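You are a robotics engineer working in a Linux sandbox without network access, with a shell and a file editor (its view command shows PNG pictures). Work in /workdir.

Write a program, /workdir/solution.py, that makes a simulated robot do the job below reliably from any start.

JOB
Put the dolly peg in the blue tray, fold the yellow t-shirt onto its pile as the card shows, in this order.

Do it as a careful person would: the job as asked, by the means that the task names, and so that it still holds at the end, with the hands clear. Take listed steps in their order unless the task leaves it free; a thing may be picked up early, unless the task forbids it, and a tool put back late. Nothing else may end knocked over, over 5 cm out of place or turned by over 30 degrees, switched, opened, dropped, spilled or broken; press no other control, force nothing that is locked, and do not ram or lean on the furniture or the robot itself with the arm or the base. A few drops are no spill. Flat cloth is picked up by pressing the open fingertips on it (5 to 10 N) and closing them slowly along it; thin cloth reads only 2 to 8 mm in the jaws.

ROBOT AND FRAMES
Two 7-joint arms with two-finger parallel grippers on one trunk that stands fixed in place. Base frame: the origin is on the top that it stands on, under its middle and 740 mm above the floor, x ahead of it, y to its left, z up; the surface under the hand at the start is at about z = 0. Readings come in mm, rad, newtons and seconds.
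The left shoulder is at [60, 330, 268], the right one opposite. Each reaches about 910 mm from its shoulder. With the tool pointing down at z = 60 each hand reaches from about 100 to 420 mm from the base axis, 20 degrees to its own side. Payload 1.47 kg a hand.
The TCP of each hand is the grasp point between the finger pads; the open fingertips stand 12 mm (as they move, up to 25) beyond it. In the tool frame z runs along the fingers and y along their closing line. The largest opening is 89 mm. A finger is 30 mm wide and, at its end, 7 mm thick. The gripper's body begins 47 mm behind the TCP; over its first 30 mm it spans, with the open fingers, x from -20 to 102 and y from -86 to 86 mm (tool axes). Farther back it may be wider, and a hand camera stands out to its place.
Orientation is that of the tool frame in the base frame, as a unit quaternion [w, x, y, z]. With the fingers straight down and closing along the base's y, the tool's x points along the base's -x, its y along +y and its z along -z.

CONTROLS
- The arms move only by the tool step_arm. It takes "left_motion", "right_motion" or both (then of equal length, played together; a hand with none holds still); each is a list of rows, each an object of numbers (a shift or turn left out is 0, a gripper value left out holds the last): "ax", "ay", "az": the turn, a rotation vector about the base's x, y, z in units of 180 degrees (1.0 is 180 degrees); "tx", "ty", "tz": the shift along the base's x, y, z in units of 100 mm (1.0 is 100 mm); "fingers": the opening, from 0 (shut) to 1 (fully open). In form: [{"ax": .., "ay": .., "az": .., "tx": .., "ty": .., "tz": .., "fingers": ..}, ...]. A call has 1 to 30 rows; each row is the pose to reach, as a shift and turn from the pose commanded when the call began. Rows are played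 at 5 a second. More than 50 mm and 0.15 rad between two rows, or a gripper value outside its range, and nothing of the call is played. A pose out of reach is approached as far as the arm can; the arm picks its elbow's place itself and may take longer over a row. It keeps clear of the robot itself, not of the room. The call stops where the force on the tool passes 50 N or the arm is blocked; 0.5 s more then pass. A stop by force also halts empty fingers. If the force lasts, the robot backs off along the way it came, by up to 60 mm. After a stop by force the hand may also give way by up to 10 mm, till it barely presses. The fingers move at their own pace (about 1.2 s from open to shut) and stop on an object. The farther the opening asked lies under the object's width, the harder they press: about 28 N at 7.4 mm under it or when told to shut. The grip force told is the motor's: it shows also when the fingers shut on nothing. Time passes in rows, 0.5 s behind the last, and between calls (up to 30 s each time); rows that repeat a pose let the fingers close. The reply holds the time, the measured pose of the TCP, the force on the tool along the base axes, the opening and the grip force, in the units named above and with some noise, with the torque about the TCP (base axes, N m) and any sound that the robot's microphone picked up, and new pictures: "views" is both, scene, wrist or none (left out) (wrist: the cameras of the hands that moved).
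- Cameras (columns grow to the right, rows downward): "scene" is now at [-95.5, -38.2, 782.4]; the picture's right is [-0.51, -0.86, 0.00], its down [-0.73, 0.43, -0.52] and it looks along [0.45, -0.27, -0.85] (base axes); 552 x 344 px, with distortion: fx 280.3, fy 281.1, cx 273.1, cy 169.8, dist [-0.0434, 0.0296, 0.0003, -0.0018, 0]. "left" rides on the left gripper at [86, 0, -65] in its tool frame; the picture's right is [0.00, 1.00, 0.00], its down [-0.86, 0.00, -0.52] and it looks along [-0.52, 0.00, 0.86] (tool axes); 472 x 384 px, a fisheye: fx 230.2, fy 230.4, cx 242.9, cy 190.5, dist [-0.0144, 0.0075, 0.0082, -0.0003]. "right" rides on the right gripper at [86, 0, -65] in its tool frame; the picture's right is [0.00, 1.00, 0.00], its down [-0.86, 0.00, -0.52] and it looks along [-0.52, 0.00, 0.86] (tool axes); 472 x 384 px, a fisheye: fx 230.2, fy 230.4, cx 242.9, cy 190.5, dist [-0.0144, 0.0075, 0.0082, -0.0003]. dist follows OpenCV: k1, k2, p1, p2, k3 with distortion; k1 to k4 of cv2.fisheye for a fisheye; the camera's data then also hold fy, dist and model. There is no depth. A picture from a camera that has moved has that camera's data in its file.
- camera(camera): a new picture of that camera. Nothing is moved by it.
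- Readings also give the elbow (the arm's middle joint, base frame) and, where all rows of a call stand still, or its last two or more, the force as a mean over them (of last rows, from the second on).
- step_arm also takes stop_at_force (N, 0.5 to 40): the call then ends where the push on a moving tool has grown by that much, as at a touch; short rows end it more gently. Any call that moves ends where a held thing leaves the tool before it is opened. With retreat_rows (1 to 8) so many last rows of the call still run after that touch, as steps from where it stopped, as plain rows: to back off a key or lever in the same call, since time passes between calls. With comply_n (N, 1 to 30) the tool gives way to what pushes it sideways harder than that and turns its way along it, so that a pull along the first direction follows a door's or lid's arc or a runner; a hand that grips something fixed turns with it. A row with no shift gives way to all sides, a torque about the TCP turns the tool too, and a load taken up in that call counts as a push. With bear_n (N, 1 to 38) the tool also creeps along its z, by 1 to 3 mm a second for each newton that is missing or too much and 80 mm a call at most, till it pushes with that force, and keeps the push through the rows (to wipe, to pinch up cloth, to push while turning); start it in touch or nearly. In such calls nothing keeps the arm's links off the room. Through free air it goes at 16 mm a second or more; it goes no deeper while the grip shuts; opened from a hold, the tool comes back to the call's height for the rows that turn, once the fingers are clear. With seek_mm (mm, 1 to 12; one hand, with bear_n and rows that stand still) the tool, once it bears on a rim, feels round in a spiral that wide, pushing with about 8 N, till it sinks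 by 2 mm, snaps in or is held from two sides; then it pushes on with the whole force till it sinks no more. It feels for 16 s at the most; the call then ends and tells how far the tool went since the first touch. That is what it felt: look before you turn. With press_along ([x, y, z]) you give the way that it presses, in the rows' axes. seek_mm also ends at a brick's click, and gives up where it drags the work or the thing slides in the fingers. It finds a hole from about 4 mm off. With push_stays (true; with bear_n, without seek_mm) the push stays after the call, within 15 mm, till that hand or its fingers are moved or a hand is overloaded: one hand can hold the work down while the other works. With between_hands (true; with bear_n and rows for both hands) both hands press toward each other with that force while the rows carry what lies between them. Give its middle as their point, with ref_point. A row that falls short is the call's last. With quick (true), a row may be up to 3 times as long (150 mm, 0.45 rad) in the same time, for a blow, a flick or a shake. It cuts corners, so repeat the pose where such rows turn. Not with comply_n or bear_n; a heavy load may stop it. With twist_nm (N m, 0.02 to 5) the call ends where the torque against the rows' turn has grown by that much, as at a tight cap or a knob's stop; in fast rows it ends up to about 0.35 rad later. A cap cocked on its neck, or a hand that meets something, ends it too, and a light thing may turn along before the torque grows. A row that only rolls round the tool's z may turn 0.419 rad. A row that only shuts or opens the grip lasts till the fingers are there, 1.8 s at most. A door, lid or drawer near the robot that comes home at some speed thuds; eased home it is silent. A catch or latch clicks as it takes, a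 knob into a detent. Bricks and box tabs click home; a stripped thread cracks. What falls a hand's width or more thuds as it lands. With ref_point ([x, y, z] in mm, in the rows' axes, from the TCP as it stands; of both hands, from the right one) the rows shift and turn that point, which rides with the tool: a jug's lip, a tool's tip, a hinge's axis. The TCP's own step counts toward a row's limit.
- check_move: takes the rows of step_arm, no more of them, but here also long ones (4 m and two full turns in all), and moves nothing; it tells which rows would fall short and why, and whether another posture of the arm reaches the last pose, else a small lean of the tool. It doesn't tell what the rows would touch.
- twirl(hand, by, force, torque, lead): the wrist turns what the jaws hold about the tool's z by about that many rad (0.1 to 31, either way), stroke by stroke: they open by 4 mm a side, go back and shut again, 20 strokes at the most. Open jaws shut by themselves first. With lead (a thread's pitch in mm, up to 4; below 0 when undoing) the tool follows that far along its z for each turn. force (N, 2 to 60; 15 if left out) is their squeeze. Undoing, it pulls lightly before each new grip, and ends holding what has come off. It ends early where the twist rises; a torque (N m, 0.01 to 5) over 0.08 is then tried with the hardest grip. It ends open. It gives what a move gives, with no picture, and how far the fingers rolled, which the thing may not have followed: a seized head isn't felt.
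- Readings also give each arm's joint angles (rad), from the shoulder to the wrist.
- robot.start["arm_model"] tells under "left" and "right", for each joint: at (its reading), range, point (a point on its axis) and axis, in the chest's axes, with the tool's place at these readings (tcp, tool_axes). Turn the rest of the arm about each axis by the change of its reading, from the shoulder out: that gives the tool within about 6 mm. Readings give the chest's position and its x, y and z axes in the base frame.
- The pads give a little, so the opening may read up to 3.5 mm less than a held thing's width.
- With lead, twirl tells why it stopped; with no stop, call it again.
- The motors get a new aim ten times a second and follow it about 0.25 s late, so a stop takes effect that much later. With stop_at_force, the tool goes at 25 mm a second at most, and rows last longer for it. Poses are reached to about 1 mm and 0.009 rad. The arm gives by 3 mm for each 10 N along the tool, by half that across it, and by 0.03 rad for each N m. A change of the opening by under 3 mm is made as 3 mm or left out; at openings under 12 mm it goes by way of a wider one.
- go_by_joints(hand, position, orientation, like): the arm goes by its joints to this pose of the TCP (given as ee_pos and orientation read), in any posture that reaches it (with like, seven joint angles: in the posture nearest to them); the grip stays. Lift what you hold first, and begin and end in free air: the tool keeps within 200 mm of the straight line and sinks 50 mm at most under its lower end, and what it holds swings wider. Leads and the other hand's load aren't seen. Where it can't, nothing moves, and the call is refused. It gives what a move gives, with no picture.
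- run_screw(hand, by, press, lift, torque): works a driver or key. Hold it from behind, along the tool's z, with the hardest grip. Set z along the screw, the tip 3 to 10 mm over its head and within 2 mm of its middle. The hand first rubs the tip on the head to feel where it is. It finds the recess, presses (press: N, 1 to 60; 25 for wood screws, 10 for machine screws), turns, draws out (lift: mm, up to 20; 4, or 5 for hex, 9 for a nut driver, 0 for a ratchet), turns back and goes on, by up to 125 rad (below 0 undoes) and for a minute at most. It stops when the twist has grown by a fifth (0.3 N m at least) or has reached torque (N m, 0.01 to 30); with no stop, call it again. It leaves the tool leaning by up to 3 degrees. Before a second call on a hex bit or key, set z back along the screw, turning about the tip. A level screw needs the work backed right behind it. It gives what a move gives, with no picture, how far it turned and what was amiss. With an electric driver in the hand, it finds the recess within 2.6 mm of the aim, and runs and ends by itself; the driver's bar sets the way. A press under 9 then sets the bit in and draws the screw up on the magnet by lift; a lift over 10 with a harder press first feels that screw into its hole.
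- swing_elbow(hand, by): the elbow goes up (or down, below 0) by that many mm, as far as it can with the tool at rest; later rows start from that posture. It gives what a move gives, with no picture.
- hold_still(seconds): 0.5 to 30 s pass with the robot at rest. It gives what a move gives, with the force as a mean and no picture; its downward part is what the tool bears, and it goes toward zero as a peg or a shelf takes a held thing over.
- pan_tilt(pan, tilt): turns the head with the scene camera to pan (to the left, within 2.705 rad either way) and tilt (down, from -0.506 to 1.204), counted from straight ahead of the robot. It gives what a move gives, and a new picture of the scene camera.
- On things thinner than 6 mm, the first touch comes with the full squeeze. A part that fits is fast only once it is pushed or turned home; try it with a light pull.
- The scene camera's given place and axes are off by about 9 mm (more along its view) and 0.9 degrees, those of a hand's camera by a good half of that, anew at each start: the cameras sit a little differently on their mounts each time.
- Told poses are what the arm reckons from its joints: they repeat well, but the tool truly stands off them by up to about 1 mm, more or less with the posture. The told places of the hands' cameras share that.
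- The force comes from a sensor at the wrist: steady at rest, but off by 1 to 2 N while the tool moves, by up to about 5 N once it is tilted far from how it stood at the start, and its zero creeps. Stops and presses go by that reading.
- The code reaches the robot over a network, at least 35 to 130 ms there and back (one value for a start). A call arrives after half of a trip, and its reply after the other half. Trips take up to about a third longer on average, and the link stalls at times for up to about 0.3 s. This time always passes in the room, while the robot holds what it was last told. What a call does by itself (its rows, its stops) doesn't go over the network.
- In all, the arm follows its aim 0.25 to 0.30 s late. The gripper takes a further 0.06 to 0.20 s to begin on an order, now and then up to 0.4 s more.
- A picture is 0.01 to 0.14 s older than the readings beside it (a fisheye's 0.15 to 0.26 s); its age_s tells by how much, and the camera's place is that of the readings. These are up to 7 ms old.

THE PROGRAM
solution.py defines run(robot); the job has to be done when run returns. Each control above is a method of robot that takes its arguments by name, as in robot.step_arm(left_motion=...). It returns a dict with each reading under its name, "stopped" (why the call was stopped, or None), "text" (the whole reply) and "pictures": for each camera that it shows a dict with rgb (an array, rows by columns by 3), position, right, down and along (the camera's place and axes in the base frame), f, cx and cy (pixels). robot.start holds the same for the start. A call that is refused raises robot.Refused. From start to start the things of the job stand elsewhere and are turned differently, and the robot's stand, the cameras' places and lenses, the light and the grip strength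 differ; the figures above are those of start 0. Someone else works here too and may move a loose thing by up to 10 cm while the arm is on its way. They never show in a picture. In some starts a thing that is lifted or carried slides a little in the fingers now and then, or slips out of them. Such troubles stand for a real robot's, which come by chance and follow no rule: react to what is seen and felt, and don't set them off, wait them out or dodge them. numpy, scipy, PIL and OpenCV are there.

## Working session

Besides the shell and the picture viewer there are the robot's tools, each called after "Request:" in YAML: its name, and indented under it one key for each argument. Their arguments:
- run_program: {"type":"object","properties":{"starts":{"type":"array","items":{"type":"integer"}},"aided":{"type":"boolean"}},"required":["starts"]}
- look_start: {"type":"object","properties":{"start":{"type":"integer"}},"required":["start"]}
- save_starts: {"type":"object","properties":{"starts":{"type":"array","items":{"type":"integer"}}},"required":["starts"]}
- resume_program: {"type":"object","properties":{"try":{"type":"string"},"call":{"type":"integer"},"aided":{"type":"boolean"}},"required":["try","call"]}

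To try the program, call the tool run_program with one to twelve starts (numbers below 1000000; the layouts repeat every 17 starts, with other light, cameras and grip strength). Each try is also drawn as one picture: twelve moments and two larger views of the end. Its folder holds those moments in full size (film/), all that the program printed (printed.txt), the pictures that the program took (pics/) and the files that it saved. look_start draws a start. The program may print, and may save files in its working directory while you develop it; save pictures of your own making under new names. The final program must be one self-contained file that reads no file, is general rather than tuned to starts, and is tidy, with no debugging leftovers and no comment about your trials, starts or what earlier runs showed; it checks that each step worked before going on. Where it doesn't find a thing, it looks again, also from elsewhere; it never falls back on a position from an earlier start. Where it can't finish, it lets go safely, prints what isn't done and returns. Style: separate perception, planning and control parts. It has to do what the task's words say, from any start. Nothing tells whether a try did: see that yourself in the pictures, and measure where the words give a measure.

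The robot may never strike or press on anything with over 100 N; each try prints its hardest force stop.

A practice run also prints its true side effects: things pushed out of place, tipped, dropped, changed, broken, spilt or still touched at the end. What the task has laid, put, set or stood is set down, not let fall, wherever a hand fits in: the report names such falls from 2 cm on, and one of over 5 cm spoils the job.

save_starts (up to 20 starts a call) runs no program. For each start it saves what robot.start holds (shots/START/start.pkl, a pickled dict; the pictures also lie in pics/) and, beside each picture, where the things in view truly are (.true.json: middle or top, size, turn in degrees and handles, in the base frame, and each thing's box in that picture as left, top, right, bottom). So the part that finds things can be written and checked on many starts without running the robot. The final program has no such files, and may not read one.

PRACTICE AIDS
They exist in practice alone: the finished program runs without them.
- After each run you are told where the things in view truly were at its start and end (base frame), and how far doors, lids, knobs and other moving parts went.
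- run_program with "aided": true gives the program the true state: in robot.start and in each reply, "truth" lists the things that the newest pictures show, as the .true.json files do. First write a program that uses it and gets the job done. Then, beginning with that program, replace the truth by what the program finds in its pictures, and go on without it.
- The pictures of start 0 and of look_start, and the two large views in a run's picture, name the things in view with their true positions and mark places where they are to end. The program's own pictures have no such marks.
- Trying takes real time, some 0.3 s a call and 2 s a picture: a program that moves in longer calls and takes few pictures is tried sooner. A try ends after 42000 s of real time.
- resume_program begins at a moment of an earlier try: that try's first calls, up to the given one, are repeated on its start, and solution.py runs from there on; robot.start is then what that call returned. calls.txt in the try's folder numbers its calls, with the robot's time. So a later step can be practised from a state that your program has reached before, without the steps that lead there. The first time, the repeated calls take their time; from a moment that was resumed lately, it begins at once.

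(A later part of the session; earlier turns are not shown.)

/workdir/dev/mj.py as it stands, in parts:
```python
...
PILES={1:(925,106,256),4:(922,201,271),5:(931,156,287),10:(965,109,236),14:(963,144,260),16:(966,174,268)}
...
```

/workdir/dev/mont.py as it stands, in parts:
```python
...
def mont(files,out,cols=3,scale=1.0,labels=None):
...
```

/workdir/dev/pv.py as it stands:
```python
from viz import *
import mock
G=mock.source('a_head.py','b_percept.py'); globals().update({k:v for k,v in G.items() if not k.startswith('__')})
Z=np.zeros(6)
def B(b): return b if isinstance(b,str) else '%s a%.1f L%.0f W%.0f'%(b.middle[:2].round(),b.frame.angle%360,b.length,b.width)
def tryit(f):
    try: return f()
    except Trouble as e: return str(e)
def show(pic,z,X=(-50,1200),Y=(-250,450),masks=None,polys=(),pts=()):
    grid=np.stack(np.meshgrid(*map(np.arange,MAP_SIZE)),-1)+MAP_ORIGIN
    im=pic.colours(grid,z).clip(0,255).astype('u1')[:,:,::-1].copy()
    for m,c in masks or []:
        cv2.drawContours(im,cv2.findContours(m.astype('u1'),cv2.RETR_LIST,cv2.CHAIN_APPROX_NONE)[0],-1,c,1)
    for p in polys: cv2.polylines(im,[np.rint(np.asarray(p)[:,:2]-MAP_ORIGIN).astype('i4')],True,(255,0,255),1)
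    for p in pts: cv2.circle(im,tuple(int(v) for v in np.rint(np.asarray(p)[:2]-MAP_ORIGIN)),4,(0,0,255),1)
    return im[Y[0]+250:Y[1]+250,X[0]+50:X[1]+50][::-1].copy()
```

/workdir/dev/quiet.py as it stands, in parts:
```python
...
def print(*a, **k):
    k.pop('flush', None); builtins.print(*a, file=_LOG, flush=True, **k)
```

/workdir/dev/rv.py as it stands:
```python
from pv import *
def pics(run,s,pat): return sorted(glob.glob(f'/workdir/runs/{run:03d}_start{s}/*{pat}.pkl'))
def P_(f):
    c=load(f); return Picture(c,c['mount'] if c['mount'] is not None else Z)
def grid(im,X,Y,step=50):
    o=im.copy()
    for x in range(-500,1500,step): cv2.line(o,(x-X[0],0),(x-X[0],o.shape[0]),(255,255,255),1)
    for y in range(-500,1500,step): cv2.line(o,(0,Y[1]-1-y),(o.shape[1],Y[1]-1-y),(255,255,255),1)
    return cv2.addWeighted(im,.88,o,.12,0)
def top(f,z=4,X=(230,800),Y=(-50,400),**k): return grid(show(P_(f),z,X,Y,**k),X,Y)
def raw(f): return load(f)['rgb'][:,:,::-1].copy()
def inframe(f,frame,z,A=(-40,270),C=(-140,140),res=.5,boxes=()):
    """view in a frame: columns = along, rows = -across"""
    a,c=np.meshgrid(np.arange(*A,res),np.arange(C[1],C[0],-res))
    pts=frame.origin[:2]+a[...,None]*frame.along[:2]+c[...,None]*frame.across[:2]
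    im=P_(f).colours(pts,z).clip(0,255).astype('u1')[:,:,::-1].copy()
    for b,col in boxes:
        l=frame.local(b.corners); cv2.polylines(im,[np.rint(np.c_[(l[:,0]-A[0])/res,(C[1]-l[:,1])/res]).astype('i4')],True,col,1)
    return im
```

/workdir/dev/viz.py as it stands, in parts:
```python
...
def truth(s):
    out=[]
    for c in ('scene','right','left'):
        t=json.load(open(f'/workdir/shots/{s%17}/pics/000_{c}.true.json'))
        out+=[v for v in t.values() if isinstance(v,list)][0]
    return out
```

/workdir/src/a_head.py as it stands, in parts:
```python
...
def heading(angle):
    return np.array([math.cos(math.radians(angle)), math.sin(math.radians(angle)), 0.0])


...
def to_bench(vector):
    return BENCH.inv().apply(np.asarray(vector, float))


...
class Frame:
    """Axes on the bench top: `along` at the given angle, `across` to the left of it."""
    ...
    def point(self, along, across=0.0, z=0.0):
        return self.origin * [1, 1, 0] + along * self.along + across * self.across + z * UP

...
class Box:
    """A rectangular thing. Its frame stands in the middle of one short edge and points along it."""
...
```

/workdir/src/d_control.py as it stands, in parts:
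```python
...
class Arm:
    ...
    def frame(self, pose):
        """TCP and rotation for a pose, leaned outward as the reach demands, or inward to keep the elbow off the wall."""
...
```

```bash
cd /workdir/runs; for s in 2 3 4 5 6; do echo "-- $s"; grep -B4 -A14 -m1 "bear #55" 011_start$s/log.txt | grep -vE "truth|pic" | cut -c1-200; done; ls 007_start0; head -c 1500 007_start0/printed.txt
```

```text
-- 2
  jump #52 t=67.9 real=208 l [614 304 119] F[1 1 0] w88.8 q7=-0.23 eY303 | r [591 -90 117] F[0 0 0] w88.8 q7=-1.08 eY-203
  step #53 t=69.6 real=232 l [615 306  15] F[1 1 0] w34.0 q7=-0.26 eY304 | r [589 -90  11] F[0 0 0] w29.7 q7=-0.96 eY-173
  bear #55 t=69.6 real=834 l [615 306  15] F[1 1 0] w34.0 q7=-0.26 eY304 | r [589 -90  11] F[0 0 0] w29.7 q7=-0.96 eY-173
-- 3
  jump #52 t=73.8 real=223 l [615 296 119] F[0 0 0] w88.8 q7=-0.02 eY283 | r [591 -90 116] F[0 0 0] w88.8 q7=-1.07 eY-203
  step #53 t=75.9 real=289 l [616 296  16] F[ 0  0 -1] w30.5 q7=-0.02 eY284 | r [589 -90  11] F[0 0 0] w30.0 q7=-0.98 eY-172
  bear #55 t=75.9 real=892 l [616 296  16] F[ 0  0 -1] w30.5 q7=-0.02 eY284 | r [589 -90  11] F[0 0 0] w30.0 q7=-0.98 eY-172
-- 4
  jump #52 t=71.3 real=219 l [612 307 119] F[0 0 0] w88.8 q7=-0.19 eY300 | r [587 -88 117] F[0 0 0] w88.8 q7=-1.06 eY-204
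  step #53 t=73.8 real=243 l [612 308  15] F[0 0 0] w28.0 q7=-0.21 eY301 | r [587 -90  11] F[0 0 0] w29.6 q7=-0.96 eY-173
  bear #55 t=78.3 real=599 l [614 309   6] F[-1  2  8] w1.9 q7=-0.21 eY301 | r [588 -88   5] F[-1  1  9] w3.5 q7=-0.95 eY-170
  step #56 t=79.4 real=726 l [594 308  35] F[0 0 0] w1.6 q7=-0.08 eY283 | r [594 -84  35] F[0 0 0] w3.5 q7=-1.22 eY-185
  step #58 t=84.5 real=1029 l [388 472 334] F[0 0 0] w1.6 q7=0.87 eY327 | r [761 358 341] F[ 0  0 -1] w3.2 q7=-1.96 eY-20
  step #60 t=88.9 real=1246 l [289 106  10] F[0 0 0] w1.6 q7=1.59 eY209 | r [662  -9   9] F[0 0 1] w3.2 q7=-2.56 eY-154
  step #62 t=92.2 real=1307 l [290 106  89] F[0 0 0] w29.6 q7=1.62 eY224 | r [660 -18  90] F[0 0 0] w30.4 q7=-2.58 eY-172
  jump #64 t=95.4 real=1317 l [200 480 250] F[0 0 0] w29.6 q7=-0.48 eY285 | r [660 -18  90] F[0 0 0] w30.4 q7=-2.58 eY-172
== fold_side Box(F(300,176 a-15.0) mid [516. 118.] L447 W185 top6)
-- 5
  jump #52 t=74.8 real=221 l [612 311 120] F[ 0 -1  0] w88.9 q7=-0.27 eY308 | r [589 -90 116] F[0 0 0] w88.9 q7=-1.07 eY-204
  step #53 t=77.3 real=250 l [614 309  14] F[ 0 -1  0] w22.4 q7=-0.30 eY308 | r [589 -89  11] F[0 0 0] w29.6 q7=-0.96 eY-173
  bear #55 t=81.7 real=607 l [615 310   8] F[-2  0  8] w1.1 q7=-0.30 eY308 | r [591 -89   5] F[0 1 8] w3.4 q7=-0.96 eY-169
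  step #56 t=82.9 real=729 l [596 309  35] F[ 0 -1  0] w0.8 q7=-0.09 eY279 | r [596 -83  35] F[0 0 0] w3.4 q7=-1.24 eY-184
  step #58 t=87.4 real=1005 l [394 474 335] F[ 0 -1  0] w0.8 q7=0.86 eY330 | r [769 357 339] F[ 0  0 -1] w3.0 q7=-1.97 eY-24
  step #60 t=91.4 real=1200 l [294 106  10] F[0 0 0] w0.8 q7=1.56 eY199 | r [671 -12  11] F[0 1 1] w3.0 q7=-2.56 eY-155
  step #62 t=94.0 real=1274 l [295 107  90] F[0 0 0] w30.0 q7=1.60 eY218 | r [668 -18  91] F[0 0 0] w30.4 q7=-2.58 eY-171
  jump #64 t=97.3 real=1287 l [200 480 250] F[0 0 0] w30.0 q7=-0.47 eY285 | r [669 -18  91] F[0 0 0] w30.4 q7=-2.58 eY-171
== fold_side Box(F(308,176 a-15.0) mid [524. 118.] L447 W186 top6)
-- 6
  jump #52 t=69.9 real=217 l [615 296 119] F[0 0 0] w88.8 q7=-0.09 eY292 | r [590 -89 116] F[0 0 0] w88.8 q7=-1.07 eY-203
  step #53 t=72.4 real=246 l [616 297  14] F[0 0 0] w45.5 q7=-0.10 eY293 | r [591 -91  12] F[0 0 0] w30.0 q7=-0.97 eY-172
  bear #55 t=78.0 real=738 l [618 295   8] F[-2 -2  8] w3.7 q7=-0.10 eY293 | r [593 -89   5] F[1 1 8] w3.7 q7=-0.96 eY-170
  step #56 t=79.2 real=836 l [597 299  35] F[ 0 -1  0] w3.3 q7=-0.03 eY285 | r [596 -85  36] F[1 1 0] w3.7 q7=-1.23 eY-185
  step #58 t=83.5 real=1080 l [403 470 335] F[ 1 -1  0] w3.3 q7=0.91 eY336 | r [767 358 339] F[0 1 0] w3.3 q7=-1.95 eY-25
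  step #60 t=87.2 real=1240 l [304 103  11] F[ 1 -1  2] w3.3 q7=1.62 eY212 | r [668 -13  11] F[0 1 1] w3.3 q7=-2.55 eY-155
  step #62 t=89.6 real=1302 l [303 102  89] F[0 0 0] w30.0 q7=1.63 eY225 | r [666 -20  90] F[0 0 0] w30.3 q7=-2.58 eY-171
  jump #64 t=92.8 real=1312 l [200 480 250] F[0 0 0] w30.0 q7=-0.48 eY285 | r [666 -19  90] F[0 0 0] w30.3 q7=-2.58 eY-171
== fold_side Box(F(305,176 a-15.0) mid [522. 118.] L449 W187 top6)
calls.txt
film
film.png
pics
printed.txt
solution.py
v1.pkl
v2.pkl
v3.pkl
v4.pkl
   shirt [[617, 315, 2], [284, 315, 2], [198, -31, 3], [703, -31, 3], [450, -119, 2]] top 8.0 open 1.0
peg t=14.7 real=44  r [132 158  33] F[0.0, 0.4, -0.2] w15.6 e[ 262 -109  554]
R 1 pile [892.36875786 132.93607486  31.        ] 243.0
pinched t=38.0 real=406  l [554 301  29] F[-2.1, -1.2, 7.4] w3.2 e[ 94 289 351] | r [541 -82  28] F[0.8, -0.5, 7.1] w4.8 e[ 290 -190  565]
  !! left err 9.8 None
key t=43.8 real=575  l [306 419 348] F[0.7, -1.1, 0.3] w3.2 e[-110  288  554] | r [681 399 354] F[-0.5, 1.3, 0.4] w4.0 e[404 -18 474]
   shirt [[287, 454, 293], [293, 412, 85], [635, 390, 1], [632, 423, 181], [720, 404, 253]] top 342.0 open 0.15
key t=48.6 real=731  l [307  15  35] F[0.2, 0.0, 1.5] w3.2 e[ -4 171 475] | r [685 -15  27] F[1.4, 0.8, 2.5] w4.0 e[ 431 -305  494]
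   shirt [[287, 68, 14], [286, 226, 2], [626, 322, 1], [630, 151, 6], [718, 75, 3]] top 22.0 open 0.75
  !! left err 58.5 stopped in row 5 (right hand): the arm was blocked (forearm on something outside); the commanded pose is now the measured one
  !! right err 60.7 stopped in row 5 (right hand): the arm was blocked (forearm on something outside); the commanded pose is now the measured one
v1 t=55.5 real=829  
   shirt [[292, 69, 15], [287, 225, 2], [626, 322, 1], [631, 151, 6], [717, 75, 2]] top 21.0 open 0.74
axis 2.1594698414963927 [293.34038858  58.97784607   0.        ]
pinched t=69.9 real=1096  l [308 212  28] F[-1.7, -0.8, 7.7] w6.0 e[-23 259 513] | r [605 308  24] F[-0.6, -1.2, 6.9] w4.4 e[335  41 446]
si
```

```bash
cd /workdir/dev; cat > t.py <<'E'
from rv import *
r=11
ims=[top(pics(r,s,'_fold_side')[0]) for s in (4,5,6)]+[top(pics(r,6,'_fold_hem')[0]),top(pics(r,6,'_stack')[0]),top(pics(r,6,'_stack')[-1],z=45,X=(650,1220-20),Y=(-130,320))]
mont(ims,'m1.png',3,0.85,labels=['4','5','6','6B','6C','6D'])
E
python3 t.py; grep -A100 "== fold_side" ../runs/011_start6/log.txt | grep -vE "pic|jump" | cut -c1-150 | uniq | head -70
```

```text
== fold_side Box(F(305,176 a-15.0) mid [522. 118.] L449 W187 top6)
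  step #66 t=97.7 real=1327 l [200 480 250] F[0 0 0] w30.0 q7=-0.48 eY285 | r [554 236 290] F[0 0 0] w88.8 q7=-0.31 eY-124
      truth [[299, 138, 7], [329, 305, 2], [687, 315, 1], [639, 139, 5], [709, 52, 2]] top 23.0
    find_half_folded -> Half(F(277,71 a-15.1) corner [ -9. 240.] tip [324. 348.])
  step #71 t=105.4 real=1382 l [345 295   6] F[0 0 0] w21.8 q7=-0.28 eY286 | r [674 317   7] F[0 0 0] w25.9 q7=1.16 eY9
      truth [[299, 138, 7], [330, 304, 2], [688, 317, 1], [639, 141, 6], [709, 54, 2]] top 23.0
  bear #73 t=113.8 real=1668 l [348 294   3] F[-2  0  9] w3.0 q7=-0.28 eY287 | r [676 319   4] F[-2 -1  8] w3.3 q7=1.16 eY11
  step #74 t=116.1 real=1740 l [338 283  22] F[0 0 0] w3.0 q7=-0.13 eY269 | r [656 259  88] F[0 0 0] w1.9 q7=1.09 eY-52
      truth [[297, 146, 7], [318, 288, 26], [670, 257, 86], [640, 155, 6], [713, 71, 2]] top 93.0
  step #76 t=118.8 real=1823 l [326 229  19] F[0 0 0] w3.0 q7=0.33 eY225 | r [600  42  24] F[1 0 0] w1.9 q7=0.44 eY-150
      truth [[298, 145, 8], [306, 234, 23], [613, 39, 22], [639, 154, 6], [713, 71, 2]] top 32.0
  step #78 t=122.0 real=1873 l [321 207  98] F[0 0 0] w15.5 q7=0.28 eY233 | r [594  18 104] F[0 0 0] w15.9 q7=0.62 eY-203
      truth [[298, 145, 8], [306, 224, 11], [606, 33, 20], [639, 154, 5], [713, 71, 2]] top 24.0
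== fold_hem Box(F(303,167 a-15.1) mid [520. 109.] L449 W187 top6)
  step #82 t=127.5 real=1896 l [200 480 251] F[0 0 0] w15.5 q7=-0.48 eY284 | r [529 140 250] F[0 0 0] w88.4 q7=-0.39 eY-197
      truth [[298, 145, 8], [306, 224, 11], [606, 33, 20], [639, 154, 5], [713, 71, 2]] top 24.0
    find_folded -> Box(F(303,170 a-14.7) mid [513. 115.] L436 W182 top6)
  step #87 t=136.7 real=1944 l [328 240  11] F[0 0 0] w25.5 q7=0.92 eY284 | r [291  98   8] F[ 1 -1  1] w25.5 q7=2.95 eY-175
      truth [[293, 143, 7], [305, 223, 12], [606, 33, 20], [639, 154, 5], [713, 71, 2]] top 24.0
  bear #91 t=145.1 real=2287 l [330 241   8] F[0 1 7] w2.2 q7=0.92 eY283 | r [291 100   5] F[ 2 -1  8] w4.4 q7=2.97 eY-171
  step #92 t=146.6 real=2328 l [330 238  39] F[0 0 0] w1.9 q7=1.04 eY279 | r [295  94  38] F[0 0 0] w3.0 q7=2.69 eY-197
      truth [[281, 132, 25], [317, 226, 23], [594, 35, 20], [627, 158, 5], [703, 75, 2]] top 55.0
  step #96 t=148.9 real=2406 l [247 260 104] F[0 0 0] w1.9 q7=1.03 eY281 | r [209 118 102] F[0 0 0] w2.2 q7=2.65 eY-218
      truth [[190, 156, 91], [232, 249, 90], [484, 54, 20], [516, 175, 5], [593, 93, 2]] top 120.0
  step #100 t=152.6 real=2529 l [572 176  47] F[0 0 0] w1.9 q7=1.21 eY264 | r [534  34  44] F[0 0 0] w3.0 q7=2.63 eY-177
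      truth [[547, 70, 48], [553, 164, 46], [503, 62, 14], [518, 175, 5], [595, 95, 2]] top 59.0
      truth [[547, 70, 48], [553, 164, 46], [503, 62, 14], [518, 175, 5], [595, 95, 2]] top 60.0
  step #104 t=155.9 real=2628 l [589 171 128] F[0 0 0] w15.9 q7=1.21 eY265 | r [553  29 121] F[0 0 0] w15.5 q7=2.58 eY-209
      truth [[569, 66, 8], [593, 146, 31], [503, 62, 14], [518, 175, 5], [595, 95, 2]] top 47.0
== stack Box(F(375,151 a-14.7) mid [487. 122.] L231 W182 top10)
  step #110 t=164.6 real=2654 l [199 480 249] F[0 0 0] w15.9 q7=-0.48 eY284 | r [489 127 170] F[0 0 0] w88.4 q7=-0.32 eY-211
      truth [[569, 66, 8], [593, 146, 31], [503, 62, 14], [518, 175, 5], [595, 95, 2]] top 47.0
    find_folded -> Box(F(384,124 a-13.0) mid [494.  99.] L225 W204 top10)
      truth [[569, 66, 8], [593, 146, 31], [503, 62, 14], [518, 175, 5], [595, 95, 2]] top 47.0
    find_printed -> Box(F(910,205 a-62.1) mid [964. 104.] L230 W183 top35) [929.3 154.8   0. ]
      truth [[569, 66, 8], [593, 146, 31], [503, 62, 14], [518, 175, 5], [595, 95, 2]] top 47.0
    find_printed -> Box(F(915,198 a-61.9) mid [968.  99.] L225 W179 top35) [927.4 154.5   0. ]
    find_printed -> Box(F(919,190 a-61.7) mid [970.  94.] L218 W179 top35) [926.8 154.2   0. ]
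    height_of -> 34.83666783039415
    find_printed -> Box(F(918,192 a-61.7) mid [970.  94.] L222 W182 top29) [926.3 155.2   0. ]
  step #123 t=181.2 real=2718 l [200 480 250] F[0 0 0] w15.9 q7=-0.48 eY284 | r [398 120  12] F[0 0 0] w40.3 q7=-2.58 eY-137
      truth [[569, 66, 8], [592, 145, 31], [502, 61, 14], [518, 175, 5], [595, 95, 2]] top 48.0
  bear #126 t=186.7 real=2958 l [200 480 250] F[0 0 0] w15.9 q7=-0.48 eY284 | r [399 122   6] F[ 0 -2  8] w6.3 q7=-2.56 eY-131
  step #127 t=188.2 real=3031 l [200 480 250] F[0 0 0] w15.9 q7=-0.48 eY284 | r [397 119  46] F[0 0 0] w4.4 q7=-2.67 eY-141
      truth [[543, 54, 8], [577, 136, 30], [477, 59, 15], [504, 170, 5], [575, 84, 2]] top 70.0
  step #130 t=192.5 real=3359 l [200 480 250] F[0 0 0] w15.9 q7=-0.48 eY284 | r [680 102 264] F[ 0  1 -1] w4.4 q7=-2.03 eY-134
  step #131 t=196.6 real=3682 l [200 480 250] F[0 0 0] w15.9 q7=-0.48 eY284 | r [1044  -43  266] F[ 0 -1 -1] w4.1 q7=-0.54 eY-116
```

View /workdir/dev/m1.png

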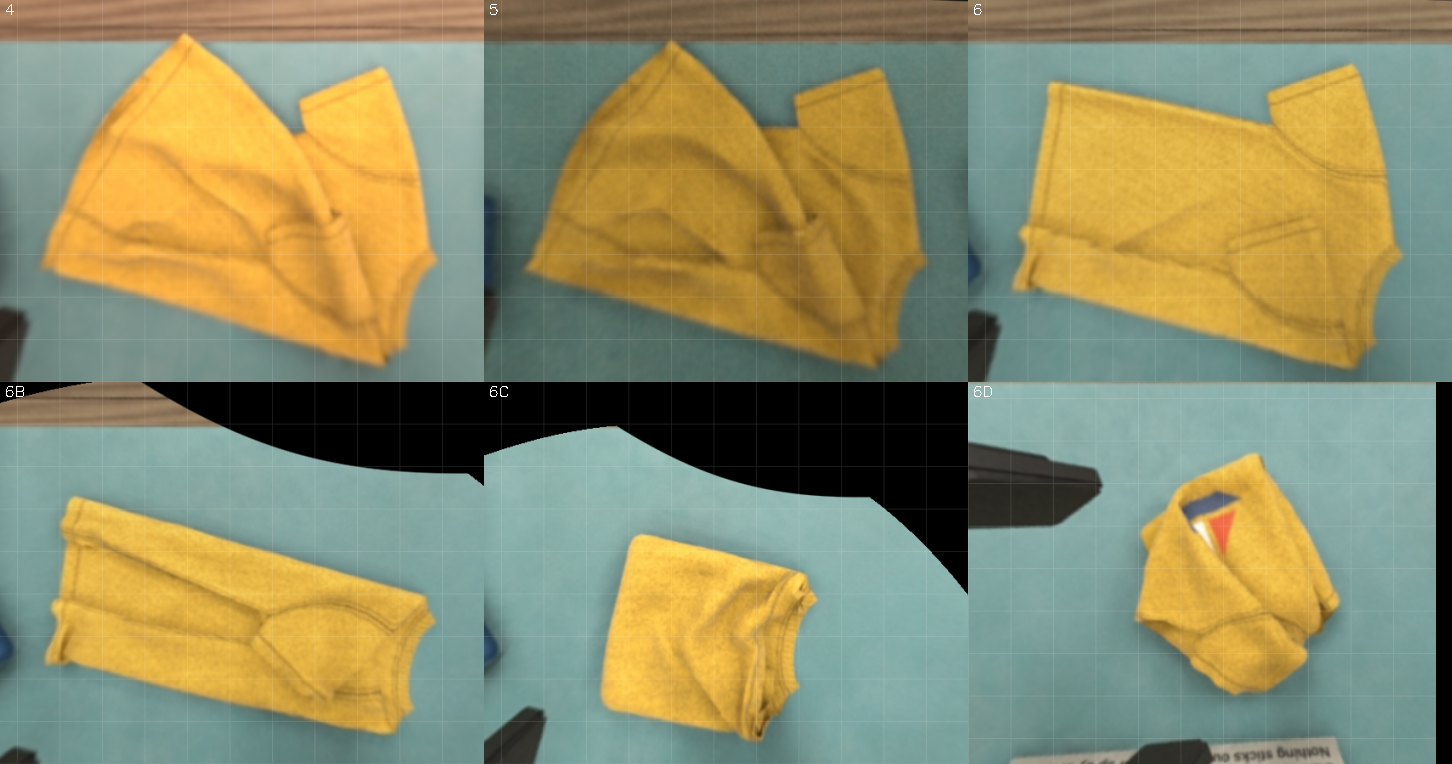

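```bash
cd /workdir/dev; cat > t.py <<'E'
from rv import *
r=11
fs=pics(r,6,'_stack_right')+pics(r,6,'_fold_hem_right')[:4]+pics(r,6,'_fold_hem_left')[1:4]
mont([raw(f) for f in fs],'m1.png',4,0.85,labels=[f.split('/')[-1] for f in fs])
E
python3 t.py; grep -A30 "step #131" ../runs/011_start6/log.txt | grep -vE "pic|jump" | cut -c1-150 | uniq
```

```text
  step #131 t=196.6 real=3682 l [200 480 250] F[0 0 0] w15.9 q7=-0.48 eY284 | r [1044  -43  266] F[ 0 -1 -1] w4.1 q7=-0.54 eY-116
      truth [[1092, -16, 83], [991, -23, 44], [1019, -86, 11], [1003, -45, 132], [1049, -45, 57]] top 289.0
      truth [[1092, -13, 84], [988, -21, 44], [1013, -74, 11], [1000, -40, 133], [1047, -37, 57]] top 289.0
  step #134 t=199.5 real=3820 l [200 480 250] F[0 0 0] w15.9 q7=-0.48 eY284 | r [928 172  56] F[ 0 -1  2] w4.1 q7=-0.30 eY2
      truth [[1070, 52, 56], [979, -13, 43], [1003, -49, 29], [935, 40, 50], [1025, 9, 46]] top 87.0
      truth [[1070, 52, 56], [979, -13, 43], [1003, -49, 28], [935, 40, 50], [1025, 9, 46]] top 87.0
  step #137 t=202.8 real=3971 l [200 480 250] F[0 0 0] w15.9 q7=-0.48 eY284 | r [921 186 135] F[0 0 0] w30.0 q7=-0.23 eY-7
      truth [[1070, 52, 54], [978, -13, 43], [999, -45, 29], [933, 42, 48], [1021, 14, 46]] top 84.0
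  step #141 t=206.9 real=3995 l [200 480 250] F[0 0 0] w15.9 q7=-0.48 eY284 | r [929  77 277] F[ 1 -1  0] w88.8 q7=-0.00 eY-128
      truth [[1070, 52, 54], [978, -13, 43], [999, -45, 29], [933, 42, 48], [1021, 14, 46]] top 84.0
    find_printed -> Box(F(908,199 a-64.1) mid [965.  82.] L259 W201 top43) [929.6 172.2   0. ]
```

View /workdir/dev/m1.png

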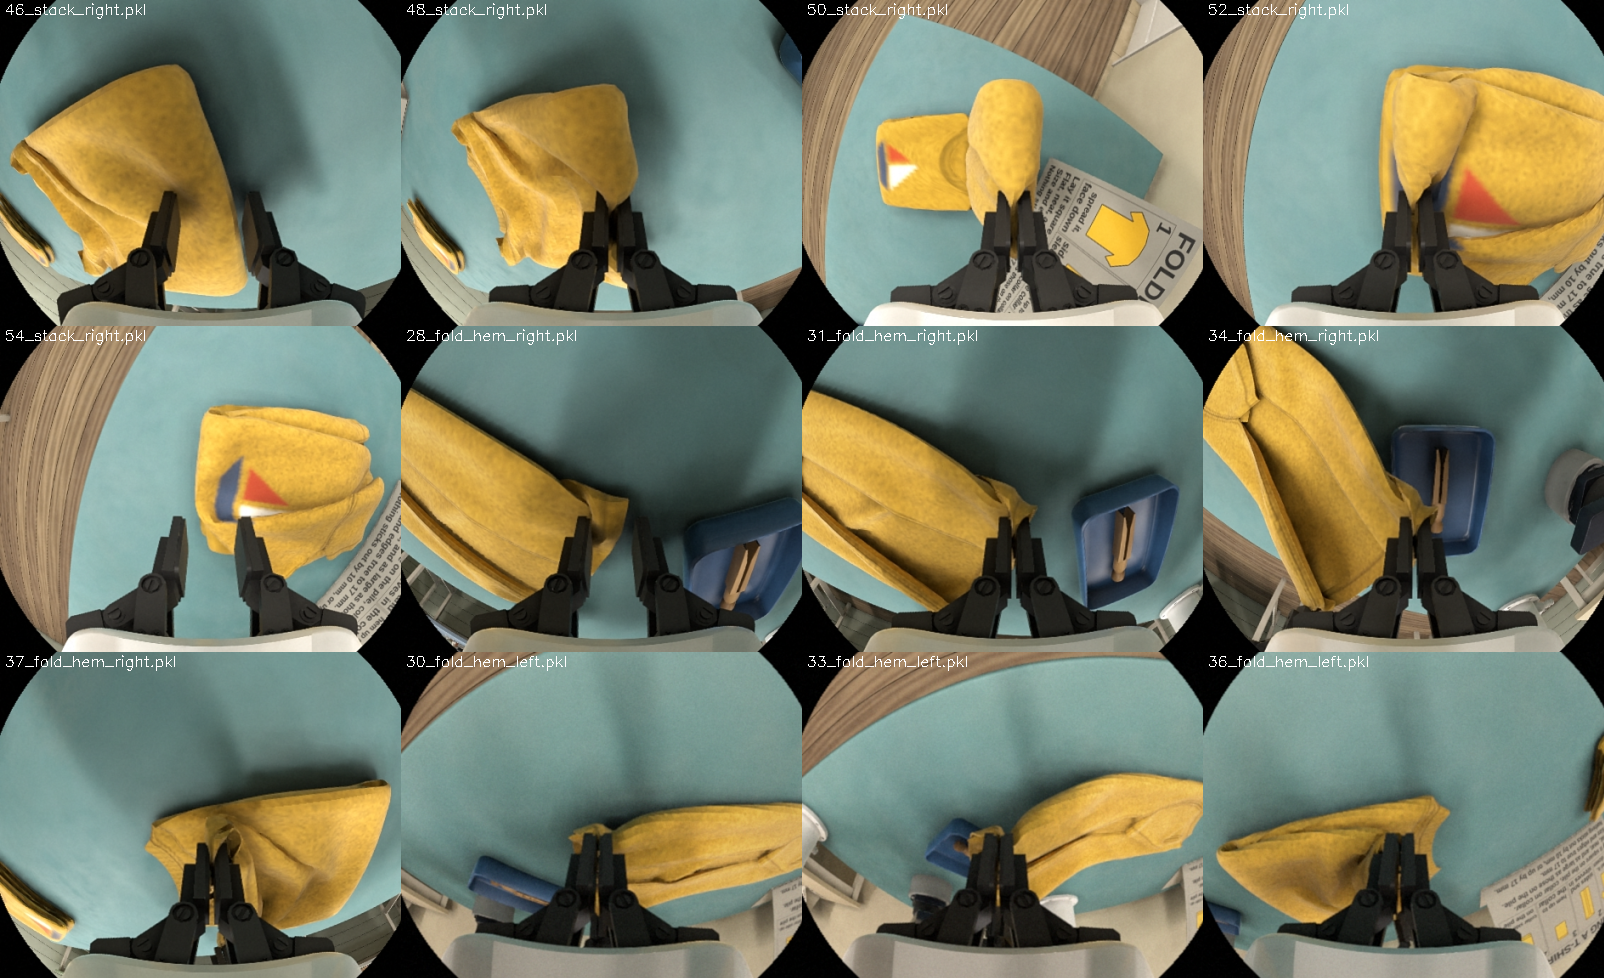

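```bash
cd /workdir/dev; cat > t.py <<'E'
from rv import *
a=[raw(f) for f in pics(10,7,'_stack_right')[1:4]]
def sc(f):
    im=raw(f); return cv2.resize(im[0:192,130:366],(472,384),interpolation=cv2.INTER_CUBIC)
b=[sc(f) for f in pics(10,7,'_stack_scene')[1:4]]
c=[sc(f) for f in pics(11,6,'_stack_scene')[1:4]]
mont(a+b+c,'m1.png',3,0.9)
E
python3 t.py; which gcc cc g++ clang; python3 -c "import numba" ; python3 -c "import mujoco"; pip list 2>/dev/null | head -30
```

```text
which: no gcc in (/usr/local/sbin:/usr/local/bin:/usr/sbin:/usr/bin:/sbin:/bin)
which: no cc in (/usr/local/sbin:/usr/local/bin:/usr/sbin:/usr/bin:/sbin:/bin)
which: no g++ in (/usr/local/sbin:/usr/local/bin:/usr/sbin:/usr/bin:/sbin:/bin)
which: no clang in (/usr/local/sbin:/usr/local/bin:/usr/sbin:/usr/bin:/sbin:/bin)
Traceback (most recent call last):
  File "<string>", line 1, in <module>
    import numba
ModuleNotFoundError: No module named 'numba'
```

View /workdir/dev/m1.png

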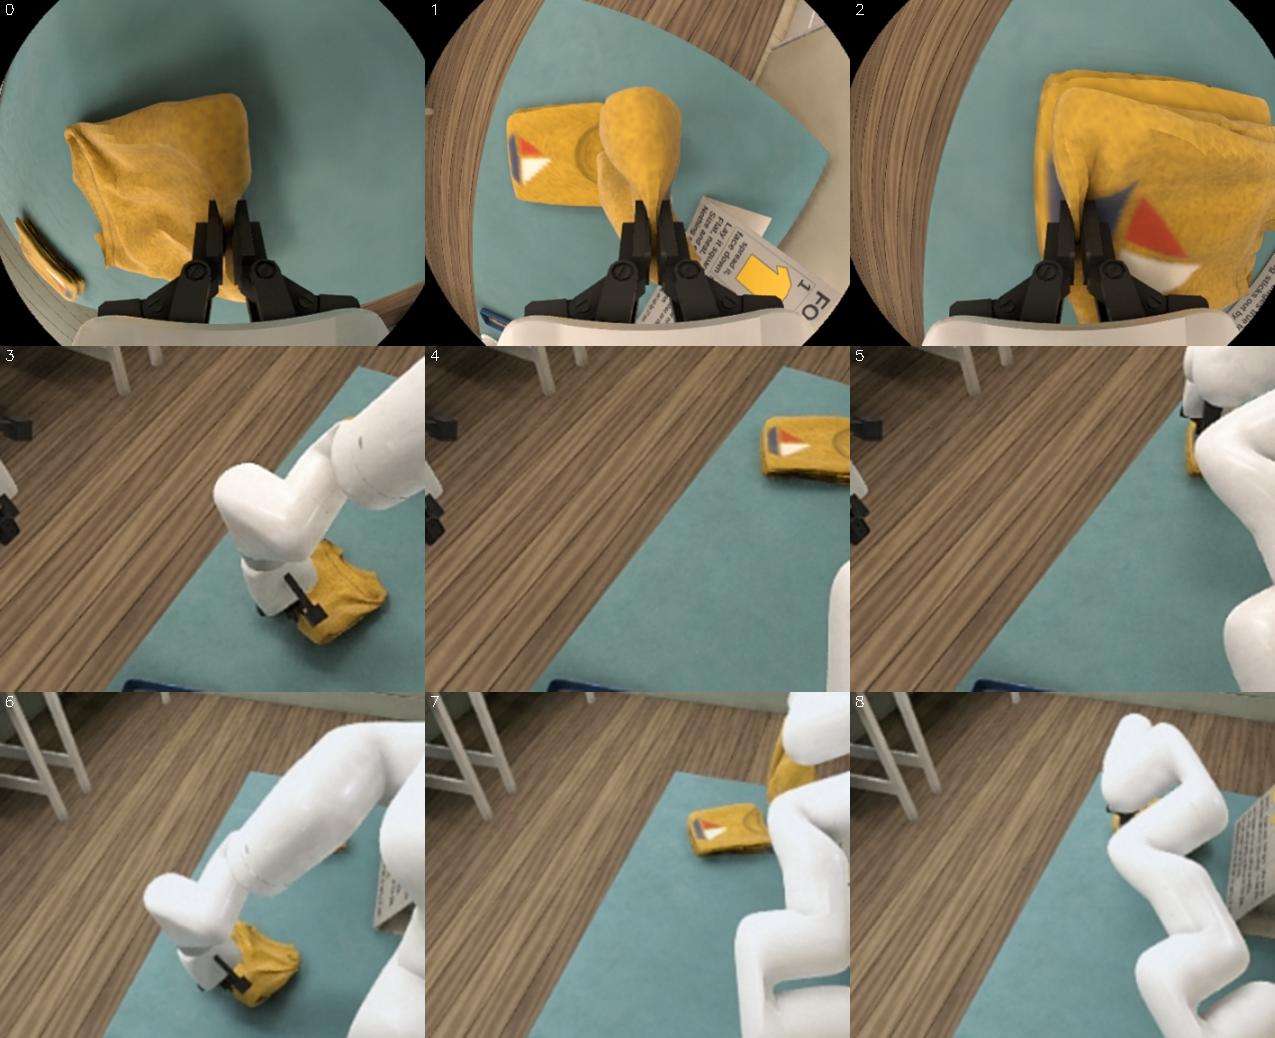

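```bash
cd /workdir/dev; cat > t.py <<'E'
from rv import *
from mj import PILES
import json
W=np.zeros((6*330,3*560,3),'u1')
for n in range(17):
    tr=truth(n); p=[t for t in tr if 'folded' in t['name'] and t['centre'][2]>20]
    pl=(*to_bench(p[0]['centre'])[:2],p[0]['yaw']+135) if p else PILES[n]
    c=[t for t in tr if 'card' in t['name']]
    pile=Box(Frame(np.array([pl[0],pl[1],0.])-109*heading(pl[2]),pl[2]),218,179)
    s='%2d pile %4.0f %4.0f a%3.0f  collar end %s fold end %s d=%.0f'%(n,*pl,pile.frame.point(218)[:2].round(),pile.frame.origin[:2].round(),np.linalg.norm(pile.frame.origin[:2]-[276,-191]))
    if c: s+='  card %s yaw %.0f size %s'%(to_bench(c[0]['centre'])[:2].round(),c[0]['yaw']+45,c[0].get('size'))
    print(s)
E
python3 t.py
```

```text
 0 pile  892  133 a243  collar end [843.  36.] fold end [942. 230.] d=788  card [ 754. -241.] yaw 173 size [420.0, 193.0, 265.0]
 1 pile  925  106 a256  collar end [899.   0.] fold end [951. 212.] d=786  card [ 711. -267.] yaw 183 size [420.0, 193.0, 265.0]
 2 pile  912   59 a265  collar end [903. -49.] fold end [922. 168.] d=739  card [ 871. -232.] yaw 174 size [420.0, 193.0, 265.0]
 3 pile  911  128 a265  collar end [902.  19.] fold end [921. 237.] d=774  card [ 901. -225.] yaw 168 size [420.0, 193.0, 265.0]
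 4 pile  922  201 a271  collar end [924.  92.] fold end [920. 310.] d=816  card [ 865. -207.] yaw 179 size [420.0, 193.0, 265.0]
 5 pile  931  156 a287  collar end [963.  52.] fold end [899. 260.] d=769  card [ 730. -248.] yaw 179 size [420.0, 193.0, 265.0]
 6 pile  969   94 a298  collar end [1021.   -2.] fold end [918. 190.] d=747  card [ 889. -227.] yaw 184 size [420.0, 193.0, 265.0]
 7 pile  905  150 a296  collar end [953.  52.] fold end [857. 248.] d=728  card [ 759. -250.] yaw 188 size [420.0, 193.0, 265.0]
 8 pile  887   78 a272  collar end [891. -31.] fold end [883. 187.] d=715  card [ 773. -267.] yaw 174 size [420.0, 193.0, 265.0]
 9 pile  945  100 a246  collar end [900.   1.] fold end [989. 200.] d=813  card [ 874. -267.] yaw 176 size [420.0, 193.0, 265.0]
10 pile  965  109 a236  collar end [904.  19.] fold end [1026.  199.] d=845  card [ 681. -264.] yaw 182 size [420.0, 193.0, 265.0]
11 pile  956   81 a278  collar end [971. -27.] fold end [941. 189.] d=766  card [ 853. -204.] yaw 178 size [420.0, 193.0, 265.0]
12 pile  891   96 a282  collar end [914. -10.] fold end [868. 203.] d=711  card [ 689. -243.] yaw 179 size [420.0, 193.0, 265.0]
13 pile  890  112 a238  collar end [832.  19.] fold end [947. 204.] d=779  card [ 772. -249.] yaw 178 size [420.0, 193.0, 265.0]
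14 pile  963  144 a260  collar end [944.  37.] fold end [982. 251.] d=833  card [ 894. -257.] yaw 183 size [420.0, 193.0, 265.0]
15 pile  933   57 a249  collar end [894. -45.] fold end [972. 158.] d=779  card [ 844. -258.] yaw 175 size [420.0, 193.0, 265.0]
16 pile  966  174 a268  collar end [962.  65.] fold end [970. 283.] d=840  card [ 804. -269.] yaw 180 size [420.0, 193.0, 265.0]
```

```bash
cd /workdir/runs; for s in 2 4 6; do grep -B1 -A1 -i "bear" 011_start$s/calls.txt | cut -c1-200; done; echo; grep -B1 -A1 -i "bear" 007_start0/calls.txt | cut -c1-200; head -5 007_start0/calls.txt; sed -n 50,58p 011_start2/calls.txt
```

```text
1 2.6 s step_arm
2 4.7 s go_by_joints
3 4.8 s camera
4 7.2 s step_arm
5 9.6 s step_arm
50 64.0 s camera
51 65.7 s go_by_joints
52 67.9 s go_by_joints
53 69.6 s step_arm
54 69.7 s camera
```

```bash
cd /workdir/runs; sed -n '52,57p;70,74p;87,92p;123,127p' 011_start6/calls.txt | tr '\n' ';'; echo; sed -n '52,57p' 011_start4/calls.txt | tr '\n' ';'; echo; for s in 0 2 3 4 7; do cat 007_start$s/calls.txt | awk '{printf "%s%.1f ", substr($4,1,1), $2-p; p=$2}'; echo; grep pinched 007_start$s/printed.txt | cut -c1-40 | tr '\n' ' '; echo; done
```

```text
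52 69.9 s go_by_joints;53 72.4 s step_arm;54 72.4 s camera;55 78.0 s step_arm;56 79.2 s step_arm;57 79.2 s camera;70 103.4 s go_by_joints;71 105.4 s step_arm;72 105.4 s camera;73 113.8 s step_arm;74 116.1 s step_arm;87 136.7 s step_arm;88 136.8 s camera;89 136.8 s camera;90 136.9 s camera;91 145.1 s step_arm;92 146.6 s step_arm;123 181.2 s step_arm;124 181.3 s camera;125 181.3 s camera;126 186.7 s step_arm;127 188.2 s step_arm;
52 71.3 s go_by_joints;53 73.8 s step_arm;54 73.9 s camera;55 78.3 s step_arm;56 79.4 s step_arm;57 79.5 s camera;
s2.6 g2.1 c0.1 s2.4 s2.4 s5.1 s1.2 s3.8 g2.8 g3.4 s2.5 s9.6 s5.8 c0.1 s4.7 c0.1 s2.9 s3.9 h1.1 c0.1 s3.8 s9.4 s5.3 s3.0 s3.8 h1.1 c0.1 s2.4 s1.6 s9.4 s4.9 c0.0 s2.5 s2.7 h1.1 c0.0 s3.3 s1.4 s6.0 s6.6 c0.1 s4.2 c0.1 s3.4 s1.4 h1.1 c0.0 c0.1 
pinched t=38.0 real=406  l [554 301  29] pinched t=69.9 real=1096  l [308 212  28 pinched t=96.6 real=1744  r [307  62  27 pinched t=118.5 real=2405  r [675  85  3 
s1.8 g2.1 c0.0 s3.6 s2.4 s5.9 s1.2 s3.0 g2.8 g2.6 s2.6 s14.0 s5.9 c0.0 s5.8 c0.0 s2.4 s3.3 h1.0 c0.0 s4.0 s13.8 s5.2 s2.7 s3.8 h1.0 c0.1 s4.7 s2.9 
pinched t=42.0 real=545  l [599 301  30] pinched t=78.2 real=1289  l [394 276  27 
s1.8 g2.3 c0.1 s2.9 s1.7 s4.4 s2.1 s0.9 

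s1.9 g2.1 c0.1 s2.8 s1.6 s6.2 s1.3 s3.5 g2.8 g2.6 s2.6 s9.2 s6.7 c0.1 s7.1 c0.0 s3.6 s2.6 s3.2 h1.0 c0.1 s3.6 s9.4 s3.9 s2.6 s2.9 h1.1 c0.0 s1.6 s1.6 s5.8 s4.7 c0.1 s2.2 s2.9 h1.1 c0.0 s3.0 s1.4 s5.4 s6.4 c0.0 s4.2 c0.1 s3.7 s1.5 h1.0 c0.1 c0.1 
pinched t=36.7 real=388  l [636 303  29] pinched t=74.1 real=1186  l [356 291  27 pinched t=93.6 real=1557  r [387 145  30 pinched t=114.4 real=2293  r [691 217  3 
s2.0 g2.1 c0.1 s3.0 s1.6 s4.0 s1.3 s3.6 g2.8 g2.5 s2.4 s9.3 s5.4 c0.0 s4.8 c0.0 s2.6 s3.8 h1.1 c0.0 s3.9 s9.4 s5.0 s2.8 s3.0 h1.1 c0.0 s4.7 s0.9 s4.8 s1.2 c0.1 s3.4 s1.6 s2.0 h1.0 c0.1 s2.4 s1.2 s9.9 s5.8 c0.1 s2.9 c0.1 s2.0 s1.8 h1.1 c0.1 c0.0 
pinched t=34.7 real=386  l [554 301  28] pinched t=65.7 real=1069  l [304 206  27 pinched t=88.0 real=1315  l [202 325 110 pinched t=110.9 real=1698  r [683  92  3 
```

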